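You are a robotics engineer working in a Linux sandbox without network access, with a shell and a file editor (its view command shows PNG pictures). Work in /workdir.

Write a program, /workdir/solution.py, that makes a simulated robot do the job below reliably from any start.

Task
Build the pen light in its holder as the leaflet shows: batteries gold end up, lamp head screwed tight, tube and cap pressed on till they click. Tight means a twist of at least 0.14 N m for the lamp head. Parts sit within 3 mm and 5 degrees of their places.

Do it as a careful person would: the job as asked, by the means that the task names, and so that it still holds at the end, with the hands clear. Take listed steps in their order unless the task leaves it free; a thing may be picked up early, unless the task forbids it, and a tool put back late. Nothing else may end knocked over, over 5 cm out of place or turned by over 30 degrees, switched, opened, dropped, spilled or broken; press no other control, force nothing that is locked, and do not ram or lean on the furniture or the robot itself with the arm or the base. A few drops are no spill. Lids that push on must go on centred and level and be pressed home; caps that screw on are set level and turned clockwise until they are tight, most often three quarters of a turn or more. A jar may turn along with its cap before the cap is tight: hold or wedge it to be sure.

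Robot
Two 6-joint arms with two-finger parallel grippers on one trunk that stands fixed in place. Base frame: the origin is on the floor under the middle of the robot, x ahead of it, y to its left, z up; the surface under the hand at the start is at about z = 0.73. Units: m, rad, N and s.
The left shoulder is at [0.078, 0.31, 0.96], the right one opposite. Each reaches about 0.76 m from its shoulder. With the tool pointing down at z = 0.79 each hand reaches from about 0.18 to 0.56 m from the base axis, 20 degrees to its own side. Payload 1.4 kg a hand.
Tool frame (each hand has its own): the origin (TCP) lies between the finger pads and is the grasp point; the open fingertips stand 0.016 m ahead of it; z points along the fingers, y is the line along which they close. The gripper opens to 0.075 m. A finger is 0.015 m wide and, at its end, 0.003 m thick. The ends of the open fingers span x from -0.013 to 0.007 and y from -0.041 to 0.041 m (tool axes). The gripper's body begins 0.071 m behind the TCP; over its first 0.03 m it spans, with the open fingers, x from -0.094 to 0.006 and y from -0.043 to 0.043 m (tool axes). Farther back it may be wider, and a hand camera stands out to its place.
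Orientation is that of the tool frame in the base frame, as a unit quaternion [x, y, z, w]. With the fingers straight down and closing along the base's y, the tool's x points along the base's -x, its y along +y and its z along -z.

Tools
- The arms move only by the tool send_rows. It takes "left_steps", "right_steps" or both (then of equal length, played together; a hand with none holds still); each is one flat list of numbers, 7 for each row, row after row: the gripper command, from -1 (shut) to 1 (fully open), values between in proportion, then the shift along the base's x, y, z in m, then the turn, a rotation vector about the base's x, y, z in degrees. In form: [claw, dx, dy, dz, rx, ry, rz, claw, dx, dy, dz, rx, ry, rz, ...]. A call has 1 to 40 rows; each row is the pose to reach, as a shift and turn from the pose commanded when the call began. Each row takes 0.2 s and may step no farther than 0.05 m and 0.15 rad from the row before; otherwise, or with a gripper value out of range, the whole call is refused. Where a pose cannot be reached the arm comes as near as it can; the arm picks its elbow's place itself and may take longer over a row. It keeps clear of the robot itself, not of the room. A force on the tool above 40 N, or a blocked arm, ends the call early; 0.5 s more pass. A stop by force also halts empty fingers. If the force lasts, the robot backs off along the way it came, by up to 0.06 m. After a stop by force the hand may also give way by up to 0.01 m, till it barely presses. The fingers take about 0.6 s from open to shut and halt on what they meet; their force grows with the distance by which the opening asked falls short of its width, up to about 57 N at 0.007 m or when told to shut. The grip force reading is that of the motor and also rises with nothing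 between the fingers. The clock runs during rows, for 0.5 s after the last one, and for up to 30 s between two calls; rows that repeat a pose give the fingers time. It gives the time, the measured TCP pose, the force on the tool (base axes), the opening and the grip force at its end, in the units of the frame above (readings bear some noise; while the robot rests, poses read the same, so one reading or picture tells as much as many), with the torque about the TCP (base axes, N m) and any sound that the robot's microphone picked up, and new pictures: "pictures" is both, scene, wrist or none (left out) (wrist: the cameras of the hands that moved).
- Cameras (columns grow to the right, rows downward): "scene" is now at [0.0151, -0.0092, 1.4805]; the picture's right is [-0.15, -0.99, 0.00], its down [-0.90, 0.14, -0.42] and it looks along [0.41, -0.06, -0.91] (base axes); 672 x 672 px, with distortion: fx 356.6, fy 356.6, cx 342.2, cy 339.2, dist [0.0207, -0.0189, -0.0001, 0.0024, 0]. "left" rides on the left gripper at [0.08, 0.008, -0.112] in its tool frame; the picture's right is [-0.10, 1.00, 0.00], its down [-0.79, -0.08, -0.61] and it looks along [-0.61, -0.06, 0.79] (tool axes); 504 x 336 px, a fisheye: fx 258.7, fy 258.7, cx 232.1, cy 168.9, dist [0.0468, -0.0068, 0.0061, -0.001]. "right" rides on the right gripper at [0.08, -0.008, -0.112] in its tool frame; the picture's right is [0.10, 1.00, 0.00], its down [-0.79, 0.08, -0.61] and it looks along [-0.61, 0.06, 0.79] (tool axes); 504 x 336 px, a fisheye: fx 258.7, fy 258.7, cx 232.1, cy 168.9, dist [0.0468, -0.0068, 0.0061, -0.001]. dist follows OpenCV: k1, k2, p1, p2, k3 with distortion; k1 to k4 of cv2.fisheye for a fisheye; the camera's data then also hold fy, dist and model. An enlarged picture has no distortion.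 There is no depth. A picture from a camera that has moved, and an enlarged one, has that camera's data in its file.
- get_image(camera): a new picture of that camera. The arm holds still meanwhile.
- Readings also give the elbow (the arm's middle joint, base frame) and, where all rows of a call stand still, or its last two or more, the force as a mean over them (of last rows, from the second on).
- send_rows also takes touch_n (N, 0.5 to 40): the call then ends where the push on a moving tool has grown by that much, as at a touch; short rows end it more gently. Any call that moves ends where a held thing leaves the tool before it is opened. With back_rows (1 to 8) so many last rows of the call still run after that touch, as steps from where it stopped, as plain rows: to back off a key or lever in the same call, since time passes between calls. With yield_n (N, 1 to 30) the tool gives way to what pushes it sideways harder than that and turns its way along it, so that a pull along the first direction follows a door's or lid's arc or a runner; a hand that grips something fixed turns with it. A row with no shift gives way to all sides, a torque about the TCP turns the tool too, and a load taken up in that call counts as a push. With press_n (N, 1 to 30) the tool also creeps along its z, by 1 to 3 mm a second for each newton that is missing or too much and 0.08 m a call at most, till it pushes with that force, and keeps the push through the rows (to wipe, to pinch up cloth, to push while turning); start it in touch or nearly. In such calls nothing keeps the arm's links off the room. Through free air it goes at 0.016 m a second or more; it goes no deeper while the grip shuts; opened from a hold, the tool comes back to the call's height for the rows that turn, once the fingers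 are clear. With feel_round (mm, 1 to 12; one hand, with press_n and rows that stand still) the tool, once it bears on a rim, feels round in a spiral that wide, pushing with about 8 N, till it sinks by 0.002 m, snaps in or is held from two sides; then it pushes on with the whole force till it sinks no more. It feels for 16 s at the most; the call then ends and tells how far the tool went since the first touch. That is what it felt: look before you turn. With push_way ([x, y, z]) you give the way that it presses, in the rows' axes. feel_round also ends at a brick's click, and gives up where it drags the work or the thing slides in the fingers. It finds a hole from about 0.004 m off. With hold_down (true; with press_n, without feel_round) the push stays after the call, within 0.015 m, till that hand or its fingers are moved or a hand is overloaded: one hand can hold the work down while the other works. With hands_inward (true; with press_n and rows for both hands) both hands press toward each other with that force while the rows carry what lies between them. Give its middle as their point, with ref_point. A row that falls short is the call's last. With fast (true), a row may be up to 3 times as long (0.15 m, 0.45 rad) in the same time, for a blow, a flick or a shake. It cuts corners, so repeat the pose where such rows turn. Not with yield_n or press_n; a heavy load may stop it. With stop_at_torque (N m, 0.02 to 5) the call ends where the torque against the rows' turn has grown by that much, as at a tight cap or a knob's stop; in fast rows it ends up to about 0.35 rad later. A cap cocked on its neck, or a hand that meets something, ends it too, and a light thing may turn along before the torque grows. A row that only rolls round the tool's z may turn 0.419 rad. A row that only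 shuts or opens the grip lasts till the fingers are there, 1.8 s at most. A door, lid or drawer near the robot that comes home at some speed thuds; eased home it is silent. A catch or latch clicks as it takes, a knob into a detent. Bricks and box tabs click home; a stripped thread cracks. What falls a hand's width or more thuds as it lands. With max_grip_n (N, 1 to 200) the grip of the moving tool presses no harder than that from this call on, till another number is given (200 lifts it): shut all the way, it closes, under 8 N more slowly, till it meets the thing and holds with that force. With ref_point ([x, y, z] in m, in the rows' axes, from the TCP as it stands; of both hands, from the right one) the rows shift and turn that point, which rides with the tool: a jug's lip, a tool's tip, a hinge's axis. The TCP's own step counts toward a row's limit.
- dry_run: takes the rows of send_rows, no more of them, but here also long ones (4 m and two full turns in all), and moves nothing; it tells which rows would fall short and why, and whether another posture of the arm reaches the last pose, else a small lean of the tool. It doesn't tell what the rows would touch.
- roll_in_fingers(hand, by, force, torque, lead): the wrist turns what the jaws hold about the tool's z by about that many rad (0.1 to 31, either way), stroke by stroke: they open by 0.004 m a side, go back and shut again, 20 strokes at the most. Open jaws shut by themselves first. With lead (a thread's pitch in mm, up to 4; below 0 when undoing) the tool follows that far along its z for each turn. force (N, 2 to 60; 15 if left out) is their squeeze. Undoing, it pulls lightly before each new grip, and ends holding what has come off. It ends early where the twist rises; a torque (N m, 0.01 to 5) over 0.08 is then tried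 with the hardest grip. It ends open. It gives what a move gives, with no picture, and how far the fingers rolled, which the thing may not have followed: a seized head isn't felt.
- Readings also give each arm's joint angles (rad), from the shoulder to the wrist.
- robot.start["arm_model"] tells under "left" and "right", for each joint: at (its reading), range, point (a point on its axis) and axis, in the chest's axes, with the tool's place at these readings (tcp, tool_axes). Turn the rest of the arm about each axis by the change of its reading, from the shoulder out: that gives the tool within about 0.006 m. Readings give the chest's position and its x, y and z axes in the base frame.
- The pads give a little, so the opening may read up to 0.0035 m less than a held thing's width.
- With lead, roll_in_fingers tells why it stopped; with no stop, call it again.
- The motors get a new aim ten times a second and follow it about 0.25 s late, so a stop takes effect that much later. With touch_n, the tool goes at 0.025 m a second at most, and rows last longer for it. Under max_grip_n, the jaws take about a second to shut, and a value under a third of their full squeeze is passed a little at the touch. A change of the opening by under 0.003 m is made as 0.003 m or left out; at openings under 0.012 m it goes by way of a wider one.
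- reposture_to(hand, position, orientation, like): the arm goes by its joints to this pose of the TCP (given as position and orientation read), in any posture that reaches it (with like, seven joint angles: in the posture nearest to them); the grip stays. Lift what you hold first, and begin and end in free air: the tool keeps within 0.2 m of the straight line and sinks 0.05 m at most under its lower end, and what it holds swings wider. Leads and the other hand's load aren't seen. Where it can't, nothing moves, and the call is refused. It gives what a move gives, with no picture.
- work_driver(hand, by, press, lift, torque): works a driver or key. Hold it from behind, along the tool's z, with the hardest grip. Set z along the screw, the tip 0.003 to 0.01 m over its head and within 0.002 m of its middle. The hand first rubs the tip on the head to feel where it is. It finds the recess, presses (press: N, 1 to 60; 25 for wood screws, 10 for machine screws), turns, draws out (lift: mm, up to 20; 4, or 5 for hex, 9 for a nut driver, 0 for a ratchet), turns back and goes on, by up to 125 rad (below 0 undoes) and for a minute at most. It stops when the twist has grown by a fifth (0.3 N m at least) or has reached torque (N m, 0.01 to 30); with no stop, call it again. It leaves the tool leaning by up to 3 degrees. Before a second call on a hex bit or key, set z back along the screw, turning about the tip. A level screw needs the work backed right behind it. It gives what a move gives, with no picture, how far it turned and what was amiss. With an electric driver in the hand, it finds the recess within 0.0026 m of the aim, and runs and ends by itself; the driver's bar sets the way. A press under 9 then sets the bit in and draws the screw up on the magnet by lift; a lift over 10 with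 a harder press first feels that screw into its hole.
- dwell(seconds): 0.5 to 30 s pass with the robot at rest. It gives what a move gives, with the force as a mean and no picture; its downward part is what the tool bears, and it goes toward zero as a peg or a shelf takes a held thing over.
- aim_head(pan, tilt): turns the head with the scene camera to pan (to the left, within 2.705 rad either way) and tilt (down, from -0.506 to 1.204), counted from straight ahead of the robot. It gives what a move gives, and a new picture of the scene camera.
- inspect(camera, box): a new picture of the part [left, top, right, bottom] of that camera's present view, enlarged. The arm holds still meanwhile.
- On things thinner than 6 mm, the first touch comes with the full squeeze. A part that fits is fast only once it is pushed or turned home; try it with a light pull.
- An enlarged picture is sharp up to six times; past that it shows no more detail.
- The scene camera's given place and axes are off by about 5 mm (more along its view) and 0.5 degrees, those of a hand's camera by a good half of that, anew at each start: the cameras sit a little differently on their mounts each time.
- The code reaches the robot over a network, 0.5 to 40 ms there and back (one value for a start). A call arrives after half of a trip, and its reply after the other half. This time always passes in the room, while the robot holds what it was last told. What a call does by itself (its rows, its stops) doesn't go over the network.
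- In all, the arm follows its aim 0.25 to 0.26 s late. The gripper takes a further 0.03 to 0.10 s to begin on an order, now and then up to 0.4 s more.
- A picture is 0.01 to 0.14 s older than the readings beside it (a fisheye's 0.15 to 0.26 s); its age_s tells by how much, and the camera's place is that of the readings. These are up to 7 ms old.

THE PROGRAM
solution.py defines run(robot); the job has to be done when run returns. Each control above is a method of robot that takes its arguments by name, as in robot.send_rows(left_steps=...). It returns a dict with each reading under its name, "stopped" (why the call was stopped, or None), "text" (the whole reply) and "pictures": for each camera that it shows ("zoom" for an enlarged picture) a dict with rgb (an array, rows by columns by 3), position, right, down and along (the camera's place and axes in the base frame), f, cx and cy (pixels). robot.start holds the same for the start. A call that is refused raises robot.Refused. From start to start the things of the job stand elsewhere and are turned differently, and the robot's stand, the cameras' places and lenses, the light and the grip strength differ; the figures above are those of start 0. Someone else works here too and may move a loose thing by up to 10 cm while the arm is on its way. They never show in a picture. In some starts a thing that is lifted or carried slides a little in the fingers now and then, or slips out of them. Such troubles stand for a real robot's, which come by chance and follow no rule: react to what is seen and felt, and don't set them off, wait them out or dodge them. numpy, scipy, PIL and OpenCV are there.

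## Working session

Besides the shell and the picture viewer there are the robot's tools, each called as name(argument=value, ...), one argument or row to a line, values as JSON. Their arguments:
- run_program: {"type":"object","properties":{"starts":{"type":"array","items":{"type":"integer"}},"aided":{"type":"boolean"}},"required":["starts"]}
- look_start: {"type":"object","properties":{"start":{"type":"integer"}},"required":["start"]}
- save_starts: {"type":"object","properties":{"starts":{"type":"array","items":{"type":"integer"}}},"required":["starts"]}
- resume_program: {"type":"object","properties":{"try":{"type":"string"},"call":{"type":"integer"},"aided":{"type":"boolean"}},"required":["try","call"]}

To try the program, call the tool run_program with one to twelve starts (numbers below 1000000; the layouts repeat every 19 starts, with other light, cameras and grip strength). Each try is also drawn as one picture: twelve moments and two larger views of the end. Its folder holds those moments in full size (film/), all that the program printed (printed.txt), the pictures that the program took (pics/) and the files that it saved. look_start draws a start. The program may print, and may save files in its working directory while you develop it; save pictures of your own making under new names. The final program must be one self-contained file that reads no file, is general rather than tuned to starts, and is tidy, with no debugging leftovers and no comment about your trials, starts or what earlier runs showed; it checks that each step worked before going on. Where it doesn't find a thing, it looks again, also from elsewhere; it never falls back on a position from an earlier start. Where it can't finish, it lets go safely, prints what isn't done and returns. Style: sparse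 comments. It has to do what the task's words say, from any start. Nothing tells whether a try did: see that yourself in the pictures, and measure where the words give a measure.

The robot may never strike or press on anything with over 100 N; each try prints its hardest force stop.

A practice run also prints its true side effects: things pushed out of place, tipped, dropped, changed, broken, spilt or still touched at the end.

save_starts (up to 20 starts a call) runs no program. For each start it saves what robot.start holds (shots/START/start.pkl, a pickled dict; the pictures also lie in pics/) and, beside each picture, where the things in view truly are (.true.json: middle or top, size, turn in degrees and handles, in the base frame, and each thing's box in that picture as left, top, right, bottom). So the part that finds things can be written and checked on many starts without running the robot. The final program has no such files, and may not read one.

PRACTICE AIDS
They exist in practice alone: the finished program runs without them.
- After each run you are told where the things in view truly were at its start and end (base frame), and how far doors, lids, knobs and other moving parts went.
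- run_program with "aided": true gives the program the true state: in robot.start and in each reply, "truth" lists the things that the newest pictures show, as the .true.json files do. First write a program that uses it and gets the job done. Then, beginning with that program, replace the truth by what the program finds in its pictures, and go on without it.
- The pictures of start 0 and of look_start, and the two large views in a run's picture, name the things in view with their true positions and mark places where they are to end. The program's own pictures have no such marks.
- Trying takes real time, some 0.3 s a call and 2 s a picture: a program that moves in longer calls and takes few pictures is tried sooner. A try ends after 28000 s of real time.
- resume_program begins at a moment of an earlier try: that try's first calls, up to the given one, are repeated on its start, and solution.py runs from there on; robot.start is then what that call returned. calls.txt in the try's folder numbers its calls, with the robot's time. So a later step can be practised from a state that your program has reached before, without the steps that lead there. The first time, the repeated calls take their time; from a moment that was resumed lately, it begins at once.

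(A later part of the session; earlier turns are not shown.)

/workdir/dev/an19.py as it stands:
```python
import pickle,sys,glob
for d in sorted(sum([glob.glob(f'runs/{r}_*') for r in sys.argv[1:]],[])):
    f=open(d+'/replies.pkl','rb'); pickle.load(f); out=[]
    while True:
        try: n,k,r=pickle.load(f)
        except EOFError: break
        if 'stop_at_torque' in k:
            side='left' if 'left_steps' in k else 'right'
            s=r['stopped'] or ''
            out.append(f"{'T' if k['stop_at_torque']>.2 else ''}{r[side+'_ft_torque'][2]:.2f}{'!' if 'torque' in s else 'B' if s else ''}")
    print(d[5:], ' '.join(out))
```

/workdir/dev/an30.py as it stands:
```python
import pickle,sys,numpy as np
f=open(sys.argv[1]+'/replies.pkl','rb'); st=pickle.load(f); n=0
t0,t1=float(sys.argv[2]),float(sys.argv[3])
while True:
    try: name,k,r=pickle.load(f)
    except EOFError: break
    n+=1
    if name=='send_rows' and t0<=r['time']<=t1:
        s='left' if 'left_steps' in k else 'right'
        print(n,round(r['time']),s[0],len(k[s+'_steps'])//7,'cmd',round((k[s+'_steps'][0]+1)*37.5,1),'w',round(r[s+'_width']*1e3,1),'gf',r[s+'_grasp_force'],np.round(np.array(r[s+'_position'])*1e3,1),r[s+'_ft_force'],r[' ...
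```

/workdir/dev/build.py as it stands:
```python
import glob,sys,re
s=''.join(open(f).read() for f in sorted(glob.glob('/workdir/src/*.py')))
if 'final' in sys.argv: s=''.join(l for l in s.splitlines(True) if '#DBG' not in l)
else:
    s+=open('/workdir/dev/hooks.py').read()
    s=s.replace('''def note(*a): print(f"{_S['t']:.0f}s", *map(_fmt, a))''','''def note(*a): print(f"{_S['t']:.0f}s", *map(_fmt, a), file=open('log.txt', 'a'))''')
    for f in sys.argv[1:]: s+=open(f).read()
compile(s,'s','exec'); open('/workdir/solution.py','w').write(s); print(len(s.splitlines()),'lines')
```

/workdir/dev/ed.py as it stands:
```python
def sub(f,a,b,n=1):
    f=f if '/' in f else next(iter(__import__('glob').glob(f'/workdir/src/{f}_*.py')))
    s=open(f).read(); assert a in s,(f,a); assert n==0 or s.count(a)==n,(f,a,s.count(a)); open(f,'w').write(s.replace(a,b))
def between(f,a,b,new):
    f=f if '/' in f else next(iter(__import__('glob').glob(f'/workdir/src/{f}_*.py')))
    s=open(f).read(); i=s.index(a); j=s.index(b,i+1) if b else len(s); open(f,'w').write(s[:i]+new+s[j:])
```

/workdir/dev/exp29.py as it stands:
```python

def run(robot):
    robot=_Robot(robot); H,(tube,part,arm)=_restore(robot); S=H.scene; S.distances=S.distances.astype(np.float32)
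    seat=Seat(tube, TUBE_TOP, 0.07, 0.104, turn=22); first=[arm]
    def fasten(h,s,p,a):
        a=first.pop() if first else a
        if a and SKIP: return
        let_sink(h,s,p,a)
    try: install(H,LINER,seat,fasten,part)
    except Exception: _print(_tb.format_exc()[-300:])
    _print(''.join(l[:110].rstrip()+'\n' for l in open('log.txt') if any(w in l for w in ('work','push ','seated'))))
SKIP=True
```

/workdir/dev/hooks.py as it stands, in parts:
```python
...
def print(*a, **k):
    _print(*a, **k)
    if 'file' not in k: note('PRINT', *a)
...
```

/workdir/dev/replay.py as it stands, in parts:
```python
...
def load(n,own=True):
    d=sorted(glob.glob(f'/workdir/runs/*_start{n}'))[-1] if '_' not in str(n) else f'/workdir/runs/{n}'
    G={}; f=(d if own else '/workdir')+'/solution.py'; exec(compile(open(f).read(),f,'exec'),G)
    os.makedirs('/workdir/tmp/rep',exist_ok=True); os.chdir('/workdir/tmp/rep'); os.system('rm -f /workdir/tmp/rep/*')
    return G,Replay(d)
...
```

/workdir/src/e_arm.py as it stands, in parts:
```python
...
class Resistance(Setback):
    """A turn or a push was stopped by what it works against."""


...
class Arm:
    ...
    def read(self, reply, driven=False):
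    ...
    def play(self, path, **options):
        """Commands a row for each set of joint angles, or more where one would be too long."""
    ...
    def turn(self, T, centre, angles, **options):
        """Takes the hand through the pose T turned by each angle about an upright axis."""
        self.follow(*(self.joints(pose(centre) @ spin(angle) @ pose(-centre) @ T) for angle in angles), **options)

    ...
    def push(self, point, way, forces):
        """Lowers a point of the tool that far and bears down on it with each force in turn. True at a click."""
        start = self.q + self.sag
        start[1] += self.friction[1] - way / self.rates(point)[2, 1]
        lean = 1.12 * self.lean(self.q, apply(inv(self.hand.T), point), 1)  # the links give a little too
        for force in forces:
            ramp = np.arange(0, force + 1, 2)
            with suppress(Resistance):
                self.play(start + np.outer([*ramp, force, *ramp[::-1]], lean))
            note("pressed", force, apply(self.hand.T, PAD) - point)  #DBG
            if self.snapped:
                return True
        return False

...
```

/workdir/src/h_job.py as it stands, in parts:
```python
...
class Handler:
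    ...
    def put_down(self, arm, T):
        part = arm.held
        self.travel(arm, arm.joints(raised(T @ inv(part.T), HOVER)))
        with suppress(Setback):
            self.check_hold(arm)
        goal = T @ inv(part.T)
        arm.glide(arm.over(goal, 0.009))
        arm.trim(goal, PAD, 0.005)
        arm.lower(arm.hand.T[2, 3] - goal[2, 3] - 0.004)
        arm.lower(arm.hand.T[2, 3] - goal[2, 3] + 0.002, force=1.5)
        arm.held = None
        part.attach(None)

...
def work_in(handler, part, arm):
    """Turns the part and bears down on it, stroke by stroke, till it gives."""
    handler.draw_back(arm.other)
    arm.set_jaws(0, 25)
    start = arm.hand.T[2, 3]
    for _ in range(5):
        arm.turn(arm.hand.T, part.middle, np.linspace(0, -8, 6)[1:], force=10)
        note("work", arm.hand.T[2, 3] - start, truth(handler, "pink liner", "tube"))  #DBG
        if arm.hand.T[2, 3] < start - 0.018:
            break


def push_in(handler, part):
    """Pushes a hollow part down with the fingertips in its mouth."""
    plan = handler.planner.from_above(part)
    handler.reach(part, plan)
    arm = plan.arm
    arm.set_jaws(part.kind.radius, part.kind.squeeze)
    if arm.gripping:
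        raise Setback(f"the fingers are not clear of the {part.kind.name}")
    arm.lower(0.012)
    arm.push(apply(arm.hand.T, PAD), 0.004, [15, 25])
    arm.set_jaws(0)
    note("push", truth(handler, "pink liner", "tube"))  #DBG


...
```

```bash
cd /workdir && cut -c1-140 runs/114_start77/log.txt | head -14; python3 dev/an30.py runs/114_start77 0 1e9 | cut -c1-150; python3 dev/an30.py runs/104_start77 2108 2135 | cut -c1-150; python3 - <<'E'
import pickle
f=open('runs/114_start77/replies.pkl','rb'); pickle.load(f)
while True:
    try: n,k,r=pickle.load(f)
    except EOFError: break
    if n=='send_rows' and 2105<r['time']<2128: print(r['time'], r['right_joint angles'])
E
```

```text
2093s    v1 r iner 0.82/324 [-0.7 0.1 0.3] * 
2100s    v2 r iner 0.84/179 [0.8 1.0 1.3] * 
2100s   miss [1.5 -0.4] above 6.3mm lean 0.30
2105s   miss [0.4 -0.3] above 6.9mm lean 0.60
2110s grasp error [0.5 -0.2 -0.3 0.1 0.5 0.0]
2122s pressed 15 [1.2 0.8 0.1]
2125s TEXT stopped in row 12 (right hand): the force on the tool passed its limit at 47 N (the readings are from after the stop); the comman
2125s rebased [-2, 0, 0, 0, 3, 0]
2126s rebased [0, -2, 0, 0, -2, -1]
2126s PRINT Looking again: the right arm: stopped in row 12 (right hand): the force on the tool passed its limit at 47 N (the readings are f
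2138s    v3 l tube 0.84/500 0.71/196 [-1.9 -0.6 0.6] * 
2138s    v4 r tube 0.82/403 0.88/98 [1.7 -1.0 -0.9] * 
2138s    v5 s tube 0.89/527 0.82/196 [-0.1 -0.4 0.0]  
2138s seated True [-0.1 -0.8 8.1] [-0.2 -0.1]
1 2087 r 3 cmd 48.2 w 48.0 gf 0.1 [ 281.6 -378.2  992.2] [1.1, -1.2, 0.8] 
2 2093 r 28 cmd 48.2 w 48.0 gf 0.2 [ 5.3310e+02 -3.0000e-01  1.0013e+03] [-5.4, -2.8, -2.8] 
4 2096 r 9 cmd 48.2 w 48.0 gf 0.1 [ 5.344e+02 -2.000e-01  9.927e+02] [5.1, 3.7, 2.4] 
5 2097 r 3 cmd 48.2 w 48.0 gf 0.0 [532.9  -1.3 995.4] [4.9, 3.5, 2.2] 
6 2099 r 9 cmd 48.2 w 48.0 gf 0.1 [5.336e+02 7.000e-01 9.752e+02] [5.4, 2.8, 1.1] 
7 2100 r 3 cmd 48.2 w 48.0 gf 0.1 [531.6  -1.1 976.7] [5.2, 2.8, 1.2] 
9 2105 r 18 cmd 48.2 w 48.0 gf 0.1 [532.7  -1.1 976.9] [1.0, 0.0, 0.5] 
10 2106 r 6 cmd 48.2 w 48.0 gf 0.1 [532.6  -1.3 973.9] [-2.3, -1.8, -1.3] 
11 2108 r 6 cmd 48.2 w 48.0 gf 0.1 [532.8  -1.6 973.8] [-2.1, -1.0, 0.2] 
12 2110 r 6 cmd 48.2 w 48.0 gf 0.1 [533.1  -1.3 970.8] [1.3, -0.1, 1.9] 
13 2113 r 3 cmd 14.1 w 15.0 gf 0.1 [532.4  -1.9 967.3] [-1.1, -0.7, 0.1] 
14 2116 r 6 cmd 14.1 w 15.0 gf 0.1 [532.8  -1.7 957.6] [-2.1, -2.0, 0.6] 
15 2118 r 6 cmd 14.1 w 12.9 gf 0.2 [533.2  -1.8 956.2] [-5.0, -3.8, -0.1] 
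16 2122 r 17 cmd 14.1 w 12.9 gf 0.1 [ 5.343e+02 -5.000e-01  9.558e+02] [-3.1, -2.2, 2.8] 
17 2125 r 27 cmd 14.1 w 12.9 gf 0.0 [532.6  -3.  946.7] [0.6, 0.6, 5.0] stopped in row 12 (right hand): the force on the tool passed its limit at 47 N
20 2129 r 11 cmd 14.1 w 14.7 gf 0.0 [531.6  -4.4 979.6] [-4.3, -4.2, -3.0] 
21 2130 r 3 cmd 14.1 w 14.7 gf 0.0 [531.9  -2.8 981.5] [-4.1, -2.6, -2.3] 
22 2137 r 30 cmd 14.1 w 14.7 gf 0.1 [ 282.6 -381.5  988.5] [0.0, 0.2, 0.0] 
23 2138 r 3 cmd 14.1 w 14.7 gf 0.0 [ 284.4 -382.7  988.1] [-1.1, 0.3, -0.1] 
13 2111 l 19 cmd 75.0 w 75.0 gf 0.0 [454.  107.7 911.9] [0.8, 1.0, 1.1] 
16 2113 r 6 cmd 14.5 w 15.0 gf 0.1 [531.9  -3.3 960.9] [-2.5, -1.1, 1.1] 
17 2116 r 6 cmd 14.5 w 14.1 gf 0.1 [533.4  -2.3 957.1] [-0.1, -0.9, 1.4] 
20 2120 r 17 cmd 14.5 w 14.1 gf 0.0 [ 5.347e+02 -7.000e-01  9.566e+02] [-3.1, -1.2, 3.0] 
21 2126 r 27 cmd 14.5 w 14.1 gf 0.0 [534.3  -2.6 947.3] [-1.0, -0.2, 3.0] 
24 2128 r 3 cmd 2.0 w 1.5 gf 0.0 [534.6  -2.6 947.5] [-0.5, 0.2, 0.2] 
25 2130 l 10 cmd 75.0 w 75.0 gf 0.0 [452.8 109.3 948.3] [-0.5, 0.6, -2.1] 
26 2135 l 19 cmd 75.0 w 75.0 gf 0.1 [271.  371.8 989.6] [0.6, -0.1, -1.6] 
2106.5 [0.576, 0.712, 0.0, 0.984, 0.768, 1.625, 0.038]
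2108.3 [0.576, 0.712, 0.0, 0.984, 0.768, 1.625, 0.038]
2110.0 [0.576, 0.717, 0.0, 0.986, 0.768, 1.625, 0.038]
2113.1 [0.576, 0.723, 0.0, 0.988, 0.768, 1.623, 0.038]
2115.5 [0.576, 0.74, 0.0, 0.988, 0.768, 1.625, 0.038]
2117.8 [0.576, 0.745, 0.0, 0.984, 0.768, 1.625, 0.038]
2121.8 [0.576, 0.752, 0.0, 0.974, 0.77, 1.627, 0.038]
2124.6 [0.576, 0.764, 0.0, 0.977, 0.778, 1.628, 0.038]
```

```bash
cd /workdir && cat > tmp/e.py <<'E'
exec(open('dev/ed.py').read())
sub('h','0.004, [15, 25])','0.004, [25])')
sub('h','''    for _ in range(5):
        arm.turn(arm.hand.T, part.middle, np.linspace(0, -8, 6)[1:], force=10)
''','''    for force in range(10, 20, 2):
        arm.turn(arm.hand.T, part.middle, np.linspace(0, -8, 6)[1:], force=force)
''')
sub('e','''            with suppress(Resistance):
                self.play(start''','''            with suppress(Setback):
                self.play(start''')
sub('e','A turn or a push was stopped by what it works against.','A turn was stopped by what it works against.')
E
python3 tmp/e.py; python3 dev/build.py tmp/state_*_let_sink?.py dev/exp29.py; dev/u 107 | grep -oE "^107_start[0-9]+|H12[0-9.]+ t[0-9]+|F[0-9]+|<[^>]*>|!v[0-9]+[lrs]+" | tr '\n' ' ' | sed 's/107_/\n/g' | cut -c1-230; echo; grep -n "PRINT" runs/107_start{96,106}/log.txt | cut -c1-120; python3 dev/an19.py 107 | awk '{print $1,$(NF-2),$(NF-1),$NF}' | tr '\n' ';'
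```

```text
2017 lines

start100 H124.9 t180 !v106r H126.4 t0 F18 !v147r F22 <The pen light is built.> 
start101 H125.0 t180 H126.6 t0 F14 F18 <The pen light is built.> 
start102 H126.5 t0 F14 F14 <The pen light is built.> 
start103 H125.0 t180 H126.5 t0 F18 F18 <The pen light is built.> 
start104 H126.4 t0 F18 F14 <The pen light is built.> 
start105 H126.3 t0 F10 !v110l !v111r <no pink liner is to be seen.> !v113l !v114r !v115s !v116s <no pink liner is to be seen.> !v117l !v118r !v120s <no pink liner is to be seen.> !v121l !v122r !v123s !v124s <no pink liner is to be
start106 <the end cap doesn't go in.> H124.8 t180 <the end cap slipped out of the fingers.> H126.4 t0 F14 F22 <The pen light is built.> 
start95 H125.1 t180 H126.5 t0 F22 F14 <The pen light is built.> 
start96 !v67l !v68l <the end cap has shifted in the fingers.> H124.9 t180 H126.5 t0 F18 F18 <The pen light is built.> 
start97 H124.8 t180 <the clear tube slipped out of the fingers.> !v91l !v92r !v93s H126.4 t0 F14 <the pink liner slipped out of the fingers.> !v134l !v135r !v136s F22 <The pen light is built.> 
start98 !v6s H126.2 t0 F22 F22 <The pen light is built.> 
start99 H126.5 t0 F14 F22 <The pen light is built.> 

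runs/107_start96/log.txt:208:917s PRINT Looking again: the end cap has shifted in the fingers.
runs/107_start96/log.txt:468:1816s PRINT The pen light is built.
runs/107_start106/log.txt:277:1046s PRINT Looking again: the end cap doesn't go in.
runs/107_start106/log.txt:328:1240s PRINT Looking again: the end cap slipped out of the fingers.
runs/107_start106/log.txt:519:1926s PRINT The pen light is built.
107_start100 T0.30 T0.26 T0.80;107_start101 T0.30 T0.31 T0.47;107_start102 0.32 T0.31 T0.50;107_start103 T0.17 T0.27 T0.51;107_start104 0.05 0.31 T0.34;107_start105 T0.28 T0.29 T0.48;107_start106 0.08 0.44 T0.35;107_start95 T0.22 T0.29 T0.33;107_start96 T0.26 T0.31 T0.61;107_start97 T0.28 T0.28 T0.82;107_start98 T0.29 T0.32 T0.70;107_start99 T0.24 T0.31 T0.45;
```

resume_program(
  try="107_start105",
  call=616,
  aided=true,
)

```text
start 105: the program ran to its end; ended at 1396 s after 62 calls; force stops 0; side effects: none; picture: runs/115_start105/film.png
truly, at the start (base frame, m): slim battery middle [0.476, 0.083, 0.757], turned -124.0 degrees; slim battery middle [0.453, 0.05, 0.757], turned -124.0 degrees; slim battery middle [0.431, 0.017, 0.757], turned -124.0 degrees; pink liner middle [0.465, -0.112, 0.78], turned 31.0 degrees; lamp head middle [0.687, 0.029, 0.748], turned 9.0 degrees; clear tube middle [0.655, -0.085, 0.747], turned 23.0 degrees; end cap middle [0.463, -0.254, 0.739], turned 160.0 degrees; pen light grip middle [0.535, -0.15, 0.777], turned -90.0 degrees; blue liner middle [0.49, -0.38, 0.79], turned -90.0 degrees; battery block middle [0.453, 0.05, 0.739], turned -124.0 degrees; small parcel middle [0.555, 0.32, 0.76], turned -6.0 degrees; peg block middle [0.535, -0.38, 0.744], turned -90.0 degrees
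truly, at the end (base frame, m): pink liner middle [0.534, -0.15, 0.891], turned 43.0 degrees; lamp head middle [0.535, -0.15, 0.827], turned -9.0 degrees; clear tube middle [0.535, -0.15, 0.889], turned -153.0 degrees; end cap middle [0.317, 0.081, 0.739], turned -157.0 degrees; blue liner middle [0.49, -0.38, 0.79], turned -90.0 degrees; peg block middle [0.535, -0.38, 0.744], turned -90.0 degrees; small parcel middle [0.555, 0.32, 0.76], turned -6.0 degrees; pen light grip middle [0.535, -0.15, 0.777], turned -90.0 degrees; small parcel middle [0.575, -0.63, 0.76], turned 7.0 degrees
1304s seated True [0.0 0.4 87.0] [-0.3 0.1]
1338s work -2.5mm TRUE iner [537, -150, 969] y50 t1 tube [535, -150, 888] y-150 t0
1340s work -4.2mm TRUE iner [537, -150, 968] y42 t1 tube [535, -150, 888] y-154 t0
1342s work -37.9mm TRUE iner [530, -150, 935] y41 t3 tube [531, -150, 889] y-153 t2
1355s seated True [0.1 -1.0 52.8] [-0.7 1.6]
1387s push TRUE iner [534, -150, 891] y43 t1 tube [535, -150, 889] y-153 t0
1395s seated True [-0.3 -0.8 7.7] [-0.0 0.5]
```

```bash
cd /workdir && python3 dev/build.py final && wc -l solution.py && grep -nE "DBG|note\(|truth|SHOT" solution.py; awk 'length>120' solution.py | wc -l; python3 -m pyflakes solution.py 2>&1 | head; cp solution.py tmp/final_v3.py
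```

```text
1895 lines
1895 solution.py
0
python3.13: No module named pyflakes
```

```bash
cd /workdir && sed -n 1,520p solution.py
```

```text
"""Builds the pen light in its holder: batteries, lamp head, tube, liner, cap.

Parts are found by fitting their outlines to pictures, and each fit also refines the calibration of the arms
and cameras. One hand sets a part in while both hands' cameras watch. Each step is checked, and done again
from a fresh look if it went wrong.
"""

from collections import namedtuple
from contextlib import contextmanager, suppress
from functools import lru_cache
from itertools import product

import cv2
import numpy as np
from scipy import ndimage
from scipy.spatial import ConvexHull
from scipy.spatial.transform import Rotation

UP = np.array([0.0, 0.0, 1.0])
TABLE = 0.73
SIDES = ("left", "right")


# ---------------------------------------------------------------- geometry

def unit(v):
    return v / np.maximum(np.linalg.norm(v, axis=-1, keepdims=True), 1e-12)


def norm(v):
    return np.linalg.norm(v, axis=-1)


def exp_rot(v):
    return cv2.Rodrigues(np.asarray(v, float))[0]


def log_rot(R):
    return Rotation.from_matrix(R).as_rotvec()


def pose(p=(0, 0, 0), R=None):
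    T = np.eye(4)
    T[:3, 3] = p
    if R is not None:
        T[:3, :3] = R
    return T


def inv(T):
    return pose(-T[:3, :3].T @ T[:3, 3], T[:3, :3].T)


def apply(T, points):
    return np.asarray(points, float) @ T[:3, :3].T + T[:3, 3]


def moved(T, step):
    """T shifted by step[:3] and turned about its own origin by step[3:], in outer axes."""
    turn = exp_rot(step[3:]) if len(step) == 6 else np.eye(3)
    return pose(T[:3, 3] + step[:3], turn @ T[:3, :3])


def gap(T, goal):
    return np.r_[goal[:3, 3] - T[:3, 3], log_rot(goal[:3, :3] @ T[:3, :3].T)]


def spin(degrees):
    return pose(R=exp_rot(np.radians(degrees) * UP))


def raised(T, height):
    return pose(height * UP) @ T


def tool_axes(heading, tilt):
    """Jaws level, fingers leaning from straight down by tilt toward heading (degrees)."""
    angles = np.stack(np.broadcast_arrays(heading, 180.0 - np.asarray(tilt)), -1)
    return Rotation.from_euler("ZY", angles, degrees=True).as_matrix()


# ---------------------------------------------------------------- arm model

SHOULDER = {"left": np.array([0.06, 0.3, 0.96]), "right": np.array([0.06, -0.3, 0.96])}
UPPER_ARM, FOREARM, BEND, WRIST = 0.264, np.hypot(0.245, 0.06), np.arctan2(0.06, 0.245), 0.074
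WRIST_TO_TCP = np.array([0.044, 0.0, 0.1663])
Q_LOW = np.array([-2.5, -1.536, BEND + 0.14, -1.536, -1.536, -2.059])  # a straight elbow may flip over
Q_HIGH = np.array([2.5, 2.059, 3.054, 1.536, 1.536, 2.059])


def wrist_pose(side, T):
    """For one or many tool poses, the pose of the link that carries the hand, with z along it and y level."""
    W = T @ pose(-WRIST_TO_TCP)
    level = unit(np.cross(UP, W[..., :3, 3] - SHOULDER[side]))
    across = unit(np.cross(level, T[..., :3, 2]))
    W[..., :3, :3] = np.stack([across, level, np.cross(across, level)], -1)
    return W


def joints_for(side, T):
    """Joint angles for one or many tool poses; nan where out of reach."""
    x, z = T[..., :3, 0], T[..., :3, 2]
    across, level, link, wrist = np.moveaxis(wrist_pose(side, T)[..., :3, :], -1, 0)
    wrist, out = wrist - SHOULDER[side], np.cross(level, UP)
    pitch = np.arctan2((z * out).sum(-1), z[..., 2]) % (2 * np.pi)
    reach = wrist - WRIST * link - 0.02 * out
    c = ((reach ** 2).sum(-1) - UPPER_ARM ** 2 - FOREARM ** 2) / (2 * UPPER_ARM * FOREARM)
    elbow = np.arccos(np.where(np.abs(c) <= 1, c, np.nan))
    lift = np.arctan2((reach * out).sum(-1), reach[..., 2])
    lift = lift - np.arctan2(FOREARM * np.sin(elbow), UPPER_ARM + FOREARM * c)
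    swing = np.arcsin(np.clip((z * level).sum(-1), -1, 1))
    roll = np.arctan2((x * np.cross(z, across)).sum(-1), (x * across).sum(-1))
    yaw = np.arctan2(out[..., 1], out[..., 0])
    return np.stack([yaw, lift, elbow + BEND, pitch - lift - elbow - BEND, swing, roll], -1)


def chain(side, q):
    """The tool pose, a point on each joint axis, and those axes."""
    out = np.array([np.cos(q[0]), np.sin(q[0]), 0.0])
    level = np.array([-out[1], out[0], 0.0])

    def lean(angle):
        return out * np.sin(angle) + UP * np.cos(angle)

    pitch = q[1] + q[2] + q[3]
    links = [SHOULDER[side], 0.02 * out, UPPER_ARM * lean(q[1]),
             FOREARM * lean(q[1] + q[2] - BEND), WRIST * lean(pitch), np.zeros(3)]
    points = np.cumsum(links, 0)
    across = lean(pitch + np.pi / 2)
    z = lean(pitch) * np.cos(q[4]) + level * np.sin(q[4])
    x = across * np.cos(q[5]) + np.cross(z, across) * np.sin(q[5])
    R = np.stack([x, np.cross(z, x), z], 1)
    return pose(points[5] + R @ WRIST_TO_TCP, R), points, np.array([UP, level, level, level, -across, z])


def tool_pose(side, q):
    return chain(side, q)[0]


def jacobian(side, q):
    T, points, axes = chain(side, q)
    return np.r_[np.cross(axes, T[:3, 3] - points).T, axes.T]


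# ---------------------------------------------------------------- shapes

# How the colour changes on crossing an edge inward, and how much any other change counts.
NONE, ANY, LIGHT, DARK, RED, GREEN, GOLD, GLASS = range(8)
CUES = np.array([[0, 0, 0], [0, 0, 0], [0.3, 0.4, 0.3], [-0.3, -0.4, -0.3], [1, -1.1, 0],
                 [-1, 1.05, 0], [0.7, 0, -1], [-0.6, 0, 0.7]], np.float32)
LENIENCY = np.array([0, 0.6, 0, 0, 0, 0, 0, 0.4], np.float32)


def ring(radius, z, half_side=0.0, count=48):
    angle = (np.arange(count) + 0.5) * 2 * np.pi / count
    way = np.c_[np.cos(angle), np.sin(angle)]
    return np.c_[way * radius + np.sign(way) * half_side, np.full(count, z)]


def rect(x0, x1, y0, y1, z):
    return np.array([[x1, y1, z], [x0, y1, z], [x0, y0, z], [x1, y0, z]], float)


class Shape:
    """Sampled edges and convex pieces of a rigid thing. Measures are given in mm."""

    def __init__(self, opaque=True):
        self.opaque = opaque
        self.edges = np.zeros((0, 7, 3))  # point, tangent, two normals, two inward ways, three cues
        self.pieces, self.tinted, self.hulls = [], [], []

    @property
    def corners(self):
        return np.concatenate(self.pieces)

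    def solid(self, points, tinted=True):
        """A convex piece; a tinted one has the colour by which the thing is found."""
        points = np.reshape(points, (-1, 3)) / 1000.0
        self.hulls.append(np.unique(ConvexHull(points).equations.round(6), axis=0))
        self.pieces.append(points)
        self.tinted.append(tinted)
        return self

    def loft(self, rings, cues, creases=None, spacing=0.002):
        """A skin over the rings: a silhouette cue for each band, and cues for rings seen face on."""
        rings = np.array(rings) / 1000.0
        after = np.roll(rings, -1, 1)
        middle = (rings[:-1] + rings[1:] + after[:-1] + after[1:]) / 4
        normal = unit(np.cross(after[1:] - rings[:-1], rings[1:] - after[:-1]))
        rows = [self.edges]

        def add(a, b, middles, normals, marks):
            tangent = unit(b - a)
            ways = [unit(np.cross(tangent, np.cross(m - a, tangent))) for m in middles]
            counts = np.maximum(np.round(norm(b - a) / spacing), 1).astype(int) * any(marks)
            share = np.concatenate([(np.arange(n) + 0.5) / max(n, 1) for n in counts])
            row = np.repeat(np.stack([a, tangent, *normals, *ways, a * 0 + marks], 1), counts, 0)
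            row[:, 0] += share[:, None] * np.repeat(b - a, counts, 0)
            rows.append(row)

        for k, cue in enumerate(cues):
            if rings[k + 1, 0, 2] != rings[k, 0, 2]:
                add(rings[k], rings[k + 1], (middle[k], np.roll(middle[k], 1, 0)),
                    (normal[k], np.roll(normal[k], 1, 0)), (cue, cue, NONE))
            if k:
                add(rings[k], after[k], middle[k - 1:k + 1], normal[k - 1:k + 1],
                    (cues[k - 1], cue, (creases or {}).get(k, NONE)))
        self.edges = np.concatenate(rows)
        return self

    def lathe(self, profile, cues, creases=None):
        return self.loft([ring(r, z) for r, z in profile], cues, creases)

    def drum(self, radius, low, high, tinted=True):
        return self.solid([ring(radius, low, count=24), ring(radius, high, count=24)], tinted)

    def box(self, x0, x1, y0, y1, low, high, cue):
        x, y = (x0 + x1) / 2, (y0 + y1) / 2
        walls = [rect(x0, x1, y0, y1, low), rect(x0, x1, y0, y1, high)]
        rings = [rect(x, x, y, y, low), *walls, rect(x, x, y, y, high)]
        return self.loft(rings, [cue] * 3, spacing=0.003).solid(walls)

    def outline(self, eye):
        """Points, tangents, inward ways and cues of the edges that face the eye."""
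        e = self.edges
        ray = eye - e[:, 0]
        one, two = (ray * e[:, 2]).sum(1) > 0, (ray * e[:, 3]).sum(1) > 0
        cue = np.select([one & two, one, two], [e[:, 6, 2], e[:, 6, 0], e[:, 6, 1]], NONE).astype(int)
        inward = np.where(one[:, None], e[:, 4], e[:, 5])
        inward = np.where((one & two)[:, None], inward, -unit(e[:, 2] + e[:, 3]))
        keep = cue != NONE
        return e[keep, 0], e[keep, 1], inward[keep], cue[keep]

    def hides(self, eye, points, margin):
        hidden = np.zeros(len(points), bool)
        for planes in self.hulls * self.opaque:
            start = planes[:, :3] @ eye + planes[:, 3] - margin
            slope = (points - eye) @ planes[:, :3].T + 1e-12
            at = -start / slope
            enter = np.where(slope < 0, at, 0).max(1, initial=0)
            hidden |= (enter > 0) & (enter < np.where(slope > 0, at, 1).min(1, initial=1))
        return hidden

    def distance(self, points):
        return np.min([(points @ planes[:, :3].T + planes[:, 3]).max(-1) for planes in self.hulls], 0)

    def cloud(self, spacing):
        """Points that fill the shape, among them its corners."""
        share = np.linspace(0, 0.5, 5)[:, None, None, None]
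        points = np.concatenate([(share * p + (1 - share) * p[:, None]).reshape(-1, 3) for p in self.pieces])
        spaced = np.unique(np.round(points / spacing), axis=0, return_index=True)[1]
        return np.unique(np.r_[self.corners, points[spaced]], axis=0)


class Body:
    """A shape, or a bare frame, posed in its parent or else in the base frame."""

    kind = None

    def __init__(self, shape, T, parent=None):
        self.shape, self.T, self.parent = shape, T, parent

    @property
    def world(self):
        return self.parent.world @ self.T if self.parent else self.T

    @property
    def middle(self):
        corners = self.shape.corners
        return apply(self.world, (corners.min(0) + corners.max(0)) / 2)

    @property
    def radius(self):
        return norm(np.ptp(self.shape.corners, axis=0)) / 2

    def nudge(self, step):
        self.T = moved(self.T, step)

    def lineage(self):
        return [self] + (self.parent.lineage() if self.parent else [])

    def attach(self, parent):
        self.T, self.parent = inv(parent.world) @ self.world if parent else self.world, parent


# ---------------------------------------------------------------- the things of the job

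def holder_shape():
    return Shape().box(-30, 30, -30, 30, 0, 36, DARK).box(-11.7, 11.7, -52, 52, 0, 4, DARK)


def battery_shape():
    profile = [(0, 0), (5.15, 0), (5.15, 31), (5.15, 43.6), (0, 43.6)]
    shape = Shape().lathe(profile, [GREEN, GREEN, GOLD, GOLD], {2: GREEN})
    return shape.drum(5.15, 0, 31).drum(5.15, 29, 43.6, False)


def grip_shape():
    body = [ring(7.5, -55, 10.5, 24), ring(7.5, -13.5, 10.5, 24), ring(6, -12, 10.5, 24)]
    neck = [(15.55, -12), (15.55, -4), (15.3, -3), (15.3, 0), (13.5, 0), (0, 0)]
    return (Shape().loft(body + [ring(0, -12, 0, 24)], [ANY] * 3).solid(body, False)
            .lathe(neck, [ANY, NONE, ANY, ANY, NONE], {4: LIGHT}).drum(15.3, -14, 0, False))


def head_shape():
    profile = [(0, 0), (18.9, 0), (19.3, 3), (19.3, 20.3), (18.9, 23.3), (14.5, 23.3), (14.5, 30.3),
               (13, 31.8), (0, 31.8)]
    return (Shape().lathe(profile, [DARK] * 5 + [ANY] * 3, {5: DARK})
            .drum(18.9, 0, 23.3).drum(14.3, 21, 30.5).drum(5.5, 30, 35.5, False))


def tube_shape():
    profile = [(0, 0), (17, 0), (17, 3), (17, 109), (17, 112), (0, 112)]
    shape = Shape(opaque=False).lathe(profile, [ANY, ANY, GLASS, ANY, ANY], dict.fromkeys(range(1, 5), ANY))
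    return shape.lathe([(14.9, 8), (14.9, 104)], [GLASS]).drum(17, 0, 112)


def liner_shape():
    profile = [(0, 0), (12.8, 0), (14.1, 0), (14.1, 100), (12.8, 100), (0, 100)]
    return Shape().lathe(profile, [NONE, RED, RED, RED, NONE], {1: LIGHT, 4: LIGHT}).drum(14.1, 0, 100)


def cap_shape():
    profile = [(0, 0), (17.4, 0), (19.8, 0), (19.8, 16.1), (17, 19), (0, 19)]
    return Shape().lathe(profile, [NONE] + [RED] * 4, {1: ANY}).drum(19.8, 0, 16.1).drum(17, 0, 19)


def finger_shape(sign):
    cuts = [(-88, 7, 2, 25, -57), (-51, 7, 1.5, 19, -40), (-37, 7.5, 1.2, 12.6, -25),
            (-18, 6.5, 0, 6.8, -2), (-10.8, 7.5, 0, 4.5, 6), (-3, 7.5, 0.1, 2.8, 16)]
    rings = [(rect(*cut) * [1, sign, 1])[::sign] for cut in cuts]
    shape = Shape().loft(rings + [np.tile(rings[-1].mean(0), (4, 1))], [NONE] * 2 + [DARK] * 4, spacing=0.0015)
    for pair in zip(rings, rings[1:]):
        shape.solid(pair)
    return shape


def palm_shape():
    camera = [(x, y, z) for x, z in [(92, -102), (68, -118), (74, -138), (100, -117)] for y in (-20, 20)]
    shape = Shape().solid(camera)
    for *sides, low, high in [(-90, 7, -50, 50, -85, -57), (-75, -13, -31, 31, -200, -85),
                              (-13, 72, -15, 15, -140, -120)]:
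        shape.solid([rect(*sides, low), rect(*sides, high)])
    return shape


class Kind:
    """A kind of thing. Its frame lies in the middle of its lower end, with z along its axis.

    rests: the tilts at which it can lie on a table, each with the turn after which it looks the same.
    holds: heights on its axis, each with the point of the tool that may go there and a cost."""

    def __init__(self, name, colour, shape, rests, holds=(), squeeze=25):
        self.name, self.colour, self.shape = name, colour, shape
        self.rests, self.holds, self.squeeze = rests, holds, squeeze
        self.radius, self.height = norm(shape.corners[:, :2]).max(), shape.corners[:, 2].max()
        self.end_for_end = pose(self.height * UP, exp_rot([np.pi, 0, 0]))

    def resting_poses(self, step, reversible=True):
        """How it can rest on a level surface, its middle over the origin."""
        for tilt, period in self.rests.items():
            period = period if reversible else period and 360
            R = exp_rot([0, np.radians(tilt), 0])
            T = pose([-R[0, 2] * self.height / 2, 0, -(self.shape.corners @ R[2]).min()], R)
            yield from (spin(angle - period / 2) @ T for angle in range(0, period or 1, step))


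PAD, PAD_END, PAD_TIP = np.array([[0.001, 0, 0.008], [0.004, 0, 0.0125], [0.001, 0, 0.019]])
FINGERTIP = np.array([0.0075, 0, 0.016])  # the corner that is lowest when the tool leans ahead
HOLDER = Kind("holder", "dark", holder_shape(), {0: 180})
GRIP = Kind("grip", None, grip_shape(), {})
BLOCK = Kind("battery block", "block", Shape().box(-65, 65, -22, 22, 0, 18, ANY), {0: 180})
BATTERY = Kind("battery", "green", battery_shape(), {0: 0, 90: 360, 180: 0},
               [(0.037, PAD, 0), (0.038, PAD_END, 1)])
HEAD = Kind("lamp head", "dark", head_shape(), {0: 0, 90: 360, 161: 360},
            [(0.015, PAD, 0), (0.02, PAD_END, 2), (0.031, PAD_END, 7)])
TUBE = Kind("clear tube", "glass", tube_shape(), {0: 0, 90: 180},
            [(0.05, PAD, 0), (0.075, PAD, 0.5), (0.095, PAD, 0.7), (0.06, PAD_END, 3), (0.1, PAD_END, 4)])
LINER = Kind("pink liner", "pink", liner_shape(), {0: 0, 90: 180}, [(0.09, PAD, 0), (0.09, PAD_END, 3)], 10)
CAP = Kind("end cap", "pink", cap_shape(), {0: 0, 90: 360, 180: 0},
           [(0.013, PAD, 0), (0.012, PAD_END, 2), (0.006, PAD, 3), (0.014, PAD_TIP, 12)], 20)

NECK = pose([0, 0, 0.091])  # the top of the grip, in its holder
TUBE_TOP = pose(TUBE.height * UP)
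SLOTS = [pose([x, 0, 0.005]) for x in (-0.04, 0, 0.04)]
CHAMBERS = [spin(angle) @ pose([0.0075, 0, 0]) for angle in (0, 120, 240)]


class Part(Body):
    def __init__(self, kind, T, parent=None):
        super().__init__(kind.shape, T, parent)
        self.kind, self.reversible = kind, kind.rests.get(90) == 180

    @property
    def loose(self):
        return not self.parent or self.parent.kind is BLOCK

    def choose_top(self, way):
        """Of two ends that look alike, the one that lies that way is the top from now on."""
        if self.world[:3, 2] @ way < 0:
            self.T = self.T @ self.kind.end_for_end
        self.reversible = False


# ---------------------------------------------------------------- fitting shapes to pictures

def spread(shift_mm, turn_deg):
    """The covariance of a pose from its standard deviations."""
    return np.diag(np.r_[np.ones(3) * shift_mm / 1000, np.radians(np.ones(3) * turn_deg)] ** 2 + 1e-12)


class View:
    """An enlarged, undistorted picture and the camera frame that it was taken from."""

    def __init__(self, picture, camera, gain):
        self.camera, self.f = camera, picture["f"]
        self.centre = np.array([picture["cx"], picture["cy"]])
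        self.rgb = cv2.GaussianBlur((picture["rgb"] * gain).astype(np.float32), (0, 0), 0.9)
        self.size = len(self.rgb)
        self.responses = {}
        self.slopes = None

    def project(self, points):
        local = apply(inv(self.camera.world), points)
        return self.centre + self.f * local[..., :2] / np.maximum(local[..., 2:], 1e-3)

    def on_level(self, pixels, z):
        T = self.camera.world
        flat = (np.asarray(pixels, float) - self.centre) / self.f
        ray = flat @ T[:3, :2].T + T[:3, 2]
        return T[:3, 3] + ray * (z - T[2, 3]) / ray[..., 2:]

    def draw(self, bodies):
        """Marks 1 where the bodies should show their tint, and 2 on the rest of them."""
        pieces = [(apply(body.world, piece), tinted) for body in bodies
                  for piece, tinted in zip(body.shape.pieces, body.shape.tinted)]
        marks, eye = np.zeros((self.size, self.size), np.uint8), self.camera.world[:3, 3]
        for points, tinted in sorted(pieces, key=lambda piece: -norm(piece[0].mean(0) - eye)):
            pixels = np.round(16 * np.clip(self.project(points), -1e3, 2e3)).astype(np.int32)
            cv2.fillConvexPoly(marks, cv2.convexHull(pixels), 1 if tinted else 2, shift=4)
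        return marks

    def sample(self, image, pixels):
        return cv2.remap(image, pixels.astype(np.float32), None, cv2.INTER_LINEAR,
                         borderMode=cv2.BORDER_REPLICATE)

    def response(self, cue, sector):
        """At half size: how well each place shows an edge with this cue and inward direction."""
        if self.slopes is None:
            small = self.rgb[::2, ::2]
            level = cv2.blur(small.mean(2), (7, 7))[..., None] + 30
            self.slopes = [cv2.Sobel(small, -1, 1 - i, i) / 8 / level for i in (0, 1)]
        if (cue, sector) not in self.responses:
            cos, sin = float(np.cos(sector * np.pi / 12)), float(np.sin(sector * np.pi / 12))
            gx, gy = self.slopes
            across, along = gx * cos + gy * sin, gy * cos - gx * sin
            strength = across @ CUES[cue] - 1.5 * np.abs(along @ CUES[cue])
            strength = np.maximum(strength + LENIENCY[cue] * (norm(across) - 1.5 * norm(along)) - 0.005, 0)
            strength = cv2.dilate(strength / (strength + 0.02), np.ones((2, 2)))
            self.responses[cue, sector] = cv2.blur(strength, (2, 2), anchor=(0, 0))
        return self.responses[cue, sector]


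class Outline:
    """The edges of a body that one view should show."""

    def __init__(self, view, body, others, border=3):
        self.view, self.body = view, body
        eye, T = view.camera.world[:3, 3], body.world
        local, tangent, inward, cue = body.shape.outline(apply(inv(T), eye))
        points = apply(T, local)
        pixels = view.project(points)
        keep = ((pixels > border) & (pixels < view.size - 1 - border)).all(1)
        keep &= ~body.shape.hides(apply(inv(T), eye), local, -0.0005)
        for other in others:
            if other is not body and keep.any():
                back = inv(other.world)
                keep[keep] = ~other.shape.hides(apply(back, eye), apply(back, points[keep]), 0.0008)
        self.local, self.pixels, self.cue = local[keep], pixels[keep], cue[keep]
        ahead, inside = (view.project(apply(T, self.local + 1e-4 * way[keep])) - self.pixels
                         for way in (tangent, inward))
        self.normal = unit(ahead)[:, ::-1] * [1, -1]
        self.normal *= np.sign((self.normal * inside).sum(1))[:, None]

    def __len__(self):
        return len(self.cue)

    def offsets(self, reach):
        """For each point, how many pixels inward its edge is seen, and how clearly (0 to 1)."""
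        steps = np.arange(-int(2 * reach) - 3, int(2 * reach) + 4)
        line = self.pixels[:, None] + steps[:, None] * self.normal[:, None]
        beside = (self.normal[:, ::-1] * [1.5, -1.5])[:, None]
        colour = sum(self.view.sample(self.view.rgb, line + k * beside) for k in (-1, 0, 1)) / 3
        slope = (colour[:, 2:] - colour[:, :-2]) / 2 / (colour.mean((1, 2), keepdims=True) + 30)
        edge = (slope * CUES[self.cue, None]).sum(2) + LENIENCY[self.cue, None] * norm(slope)
        before, here, after = edge[:, :-2], edge[:, 1:-1], edge[:, 2:]
        place = steps[2:-2] + 0.5 * (after - before) / np.maximum(2 * here - before - after, 1e-6)
        clear = np.maximum(here - 0.006, 0) * ((here > before) & (here >= after))
        clear = clear / (clear + 0.015)
        best = np.arange(len(self)), (clear * np.exp(-0.5 * (place / reach) ** 2)).argmax(1)
        return np.clip(place[best], -50, 50), clear[best]

    def support(self, within=1.5):
        """The share of the outline that the picture confirms."""
        if len(self) < 8:
            return 0.0
        offset, clear = self.offsets(within)
        return float(((np.abs(offset) < within) & (clear > 0.15)).mean())

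    def rows(self, directions, free):
        """How each point moves along its direction in the picture as the free bodies move."""
        camera = self.view.camera
        points = apply(self.body.world, self.local)
        local = apply(inv(camera.world), points)
        pull = np.c_[directions, -(directions * local[:, :2]).sum(1) / local[:, 2]] * self.view.f / local[:, 2:]
        pull = pull @ camera.world[:3, :3].T
        blocks = []
        for body in free:
            sign = (body in self.body.lineage()) - (body in camera.lineage())
            axes = body.parent.world[:3, :3] if body.parent else np.eye(3)
```

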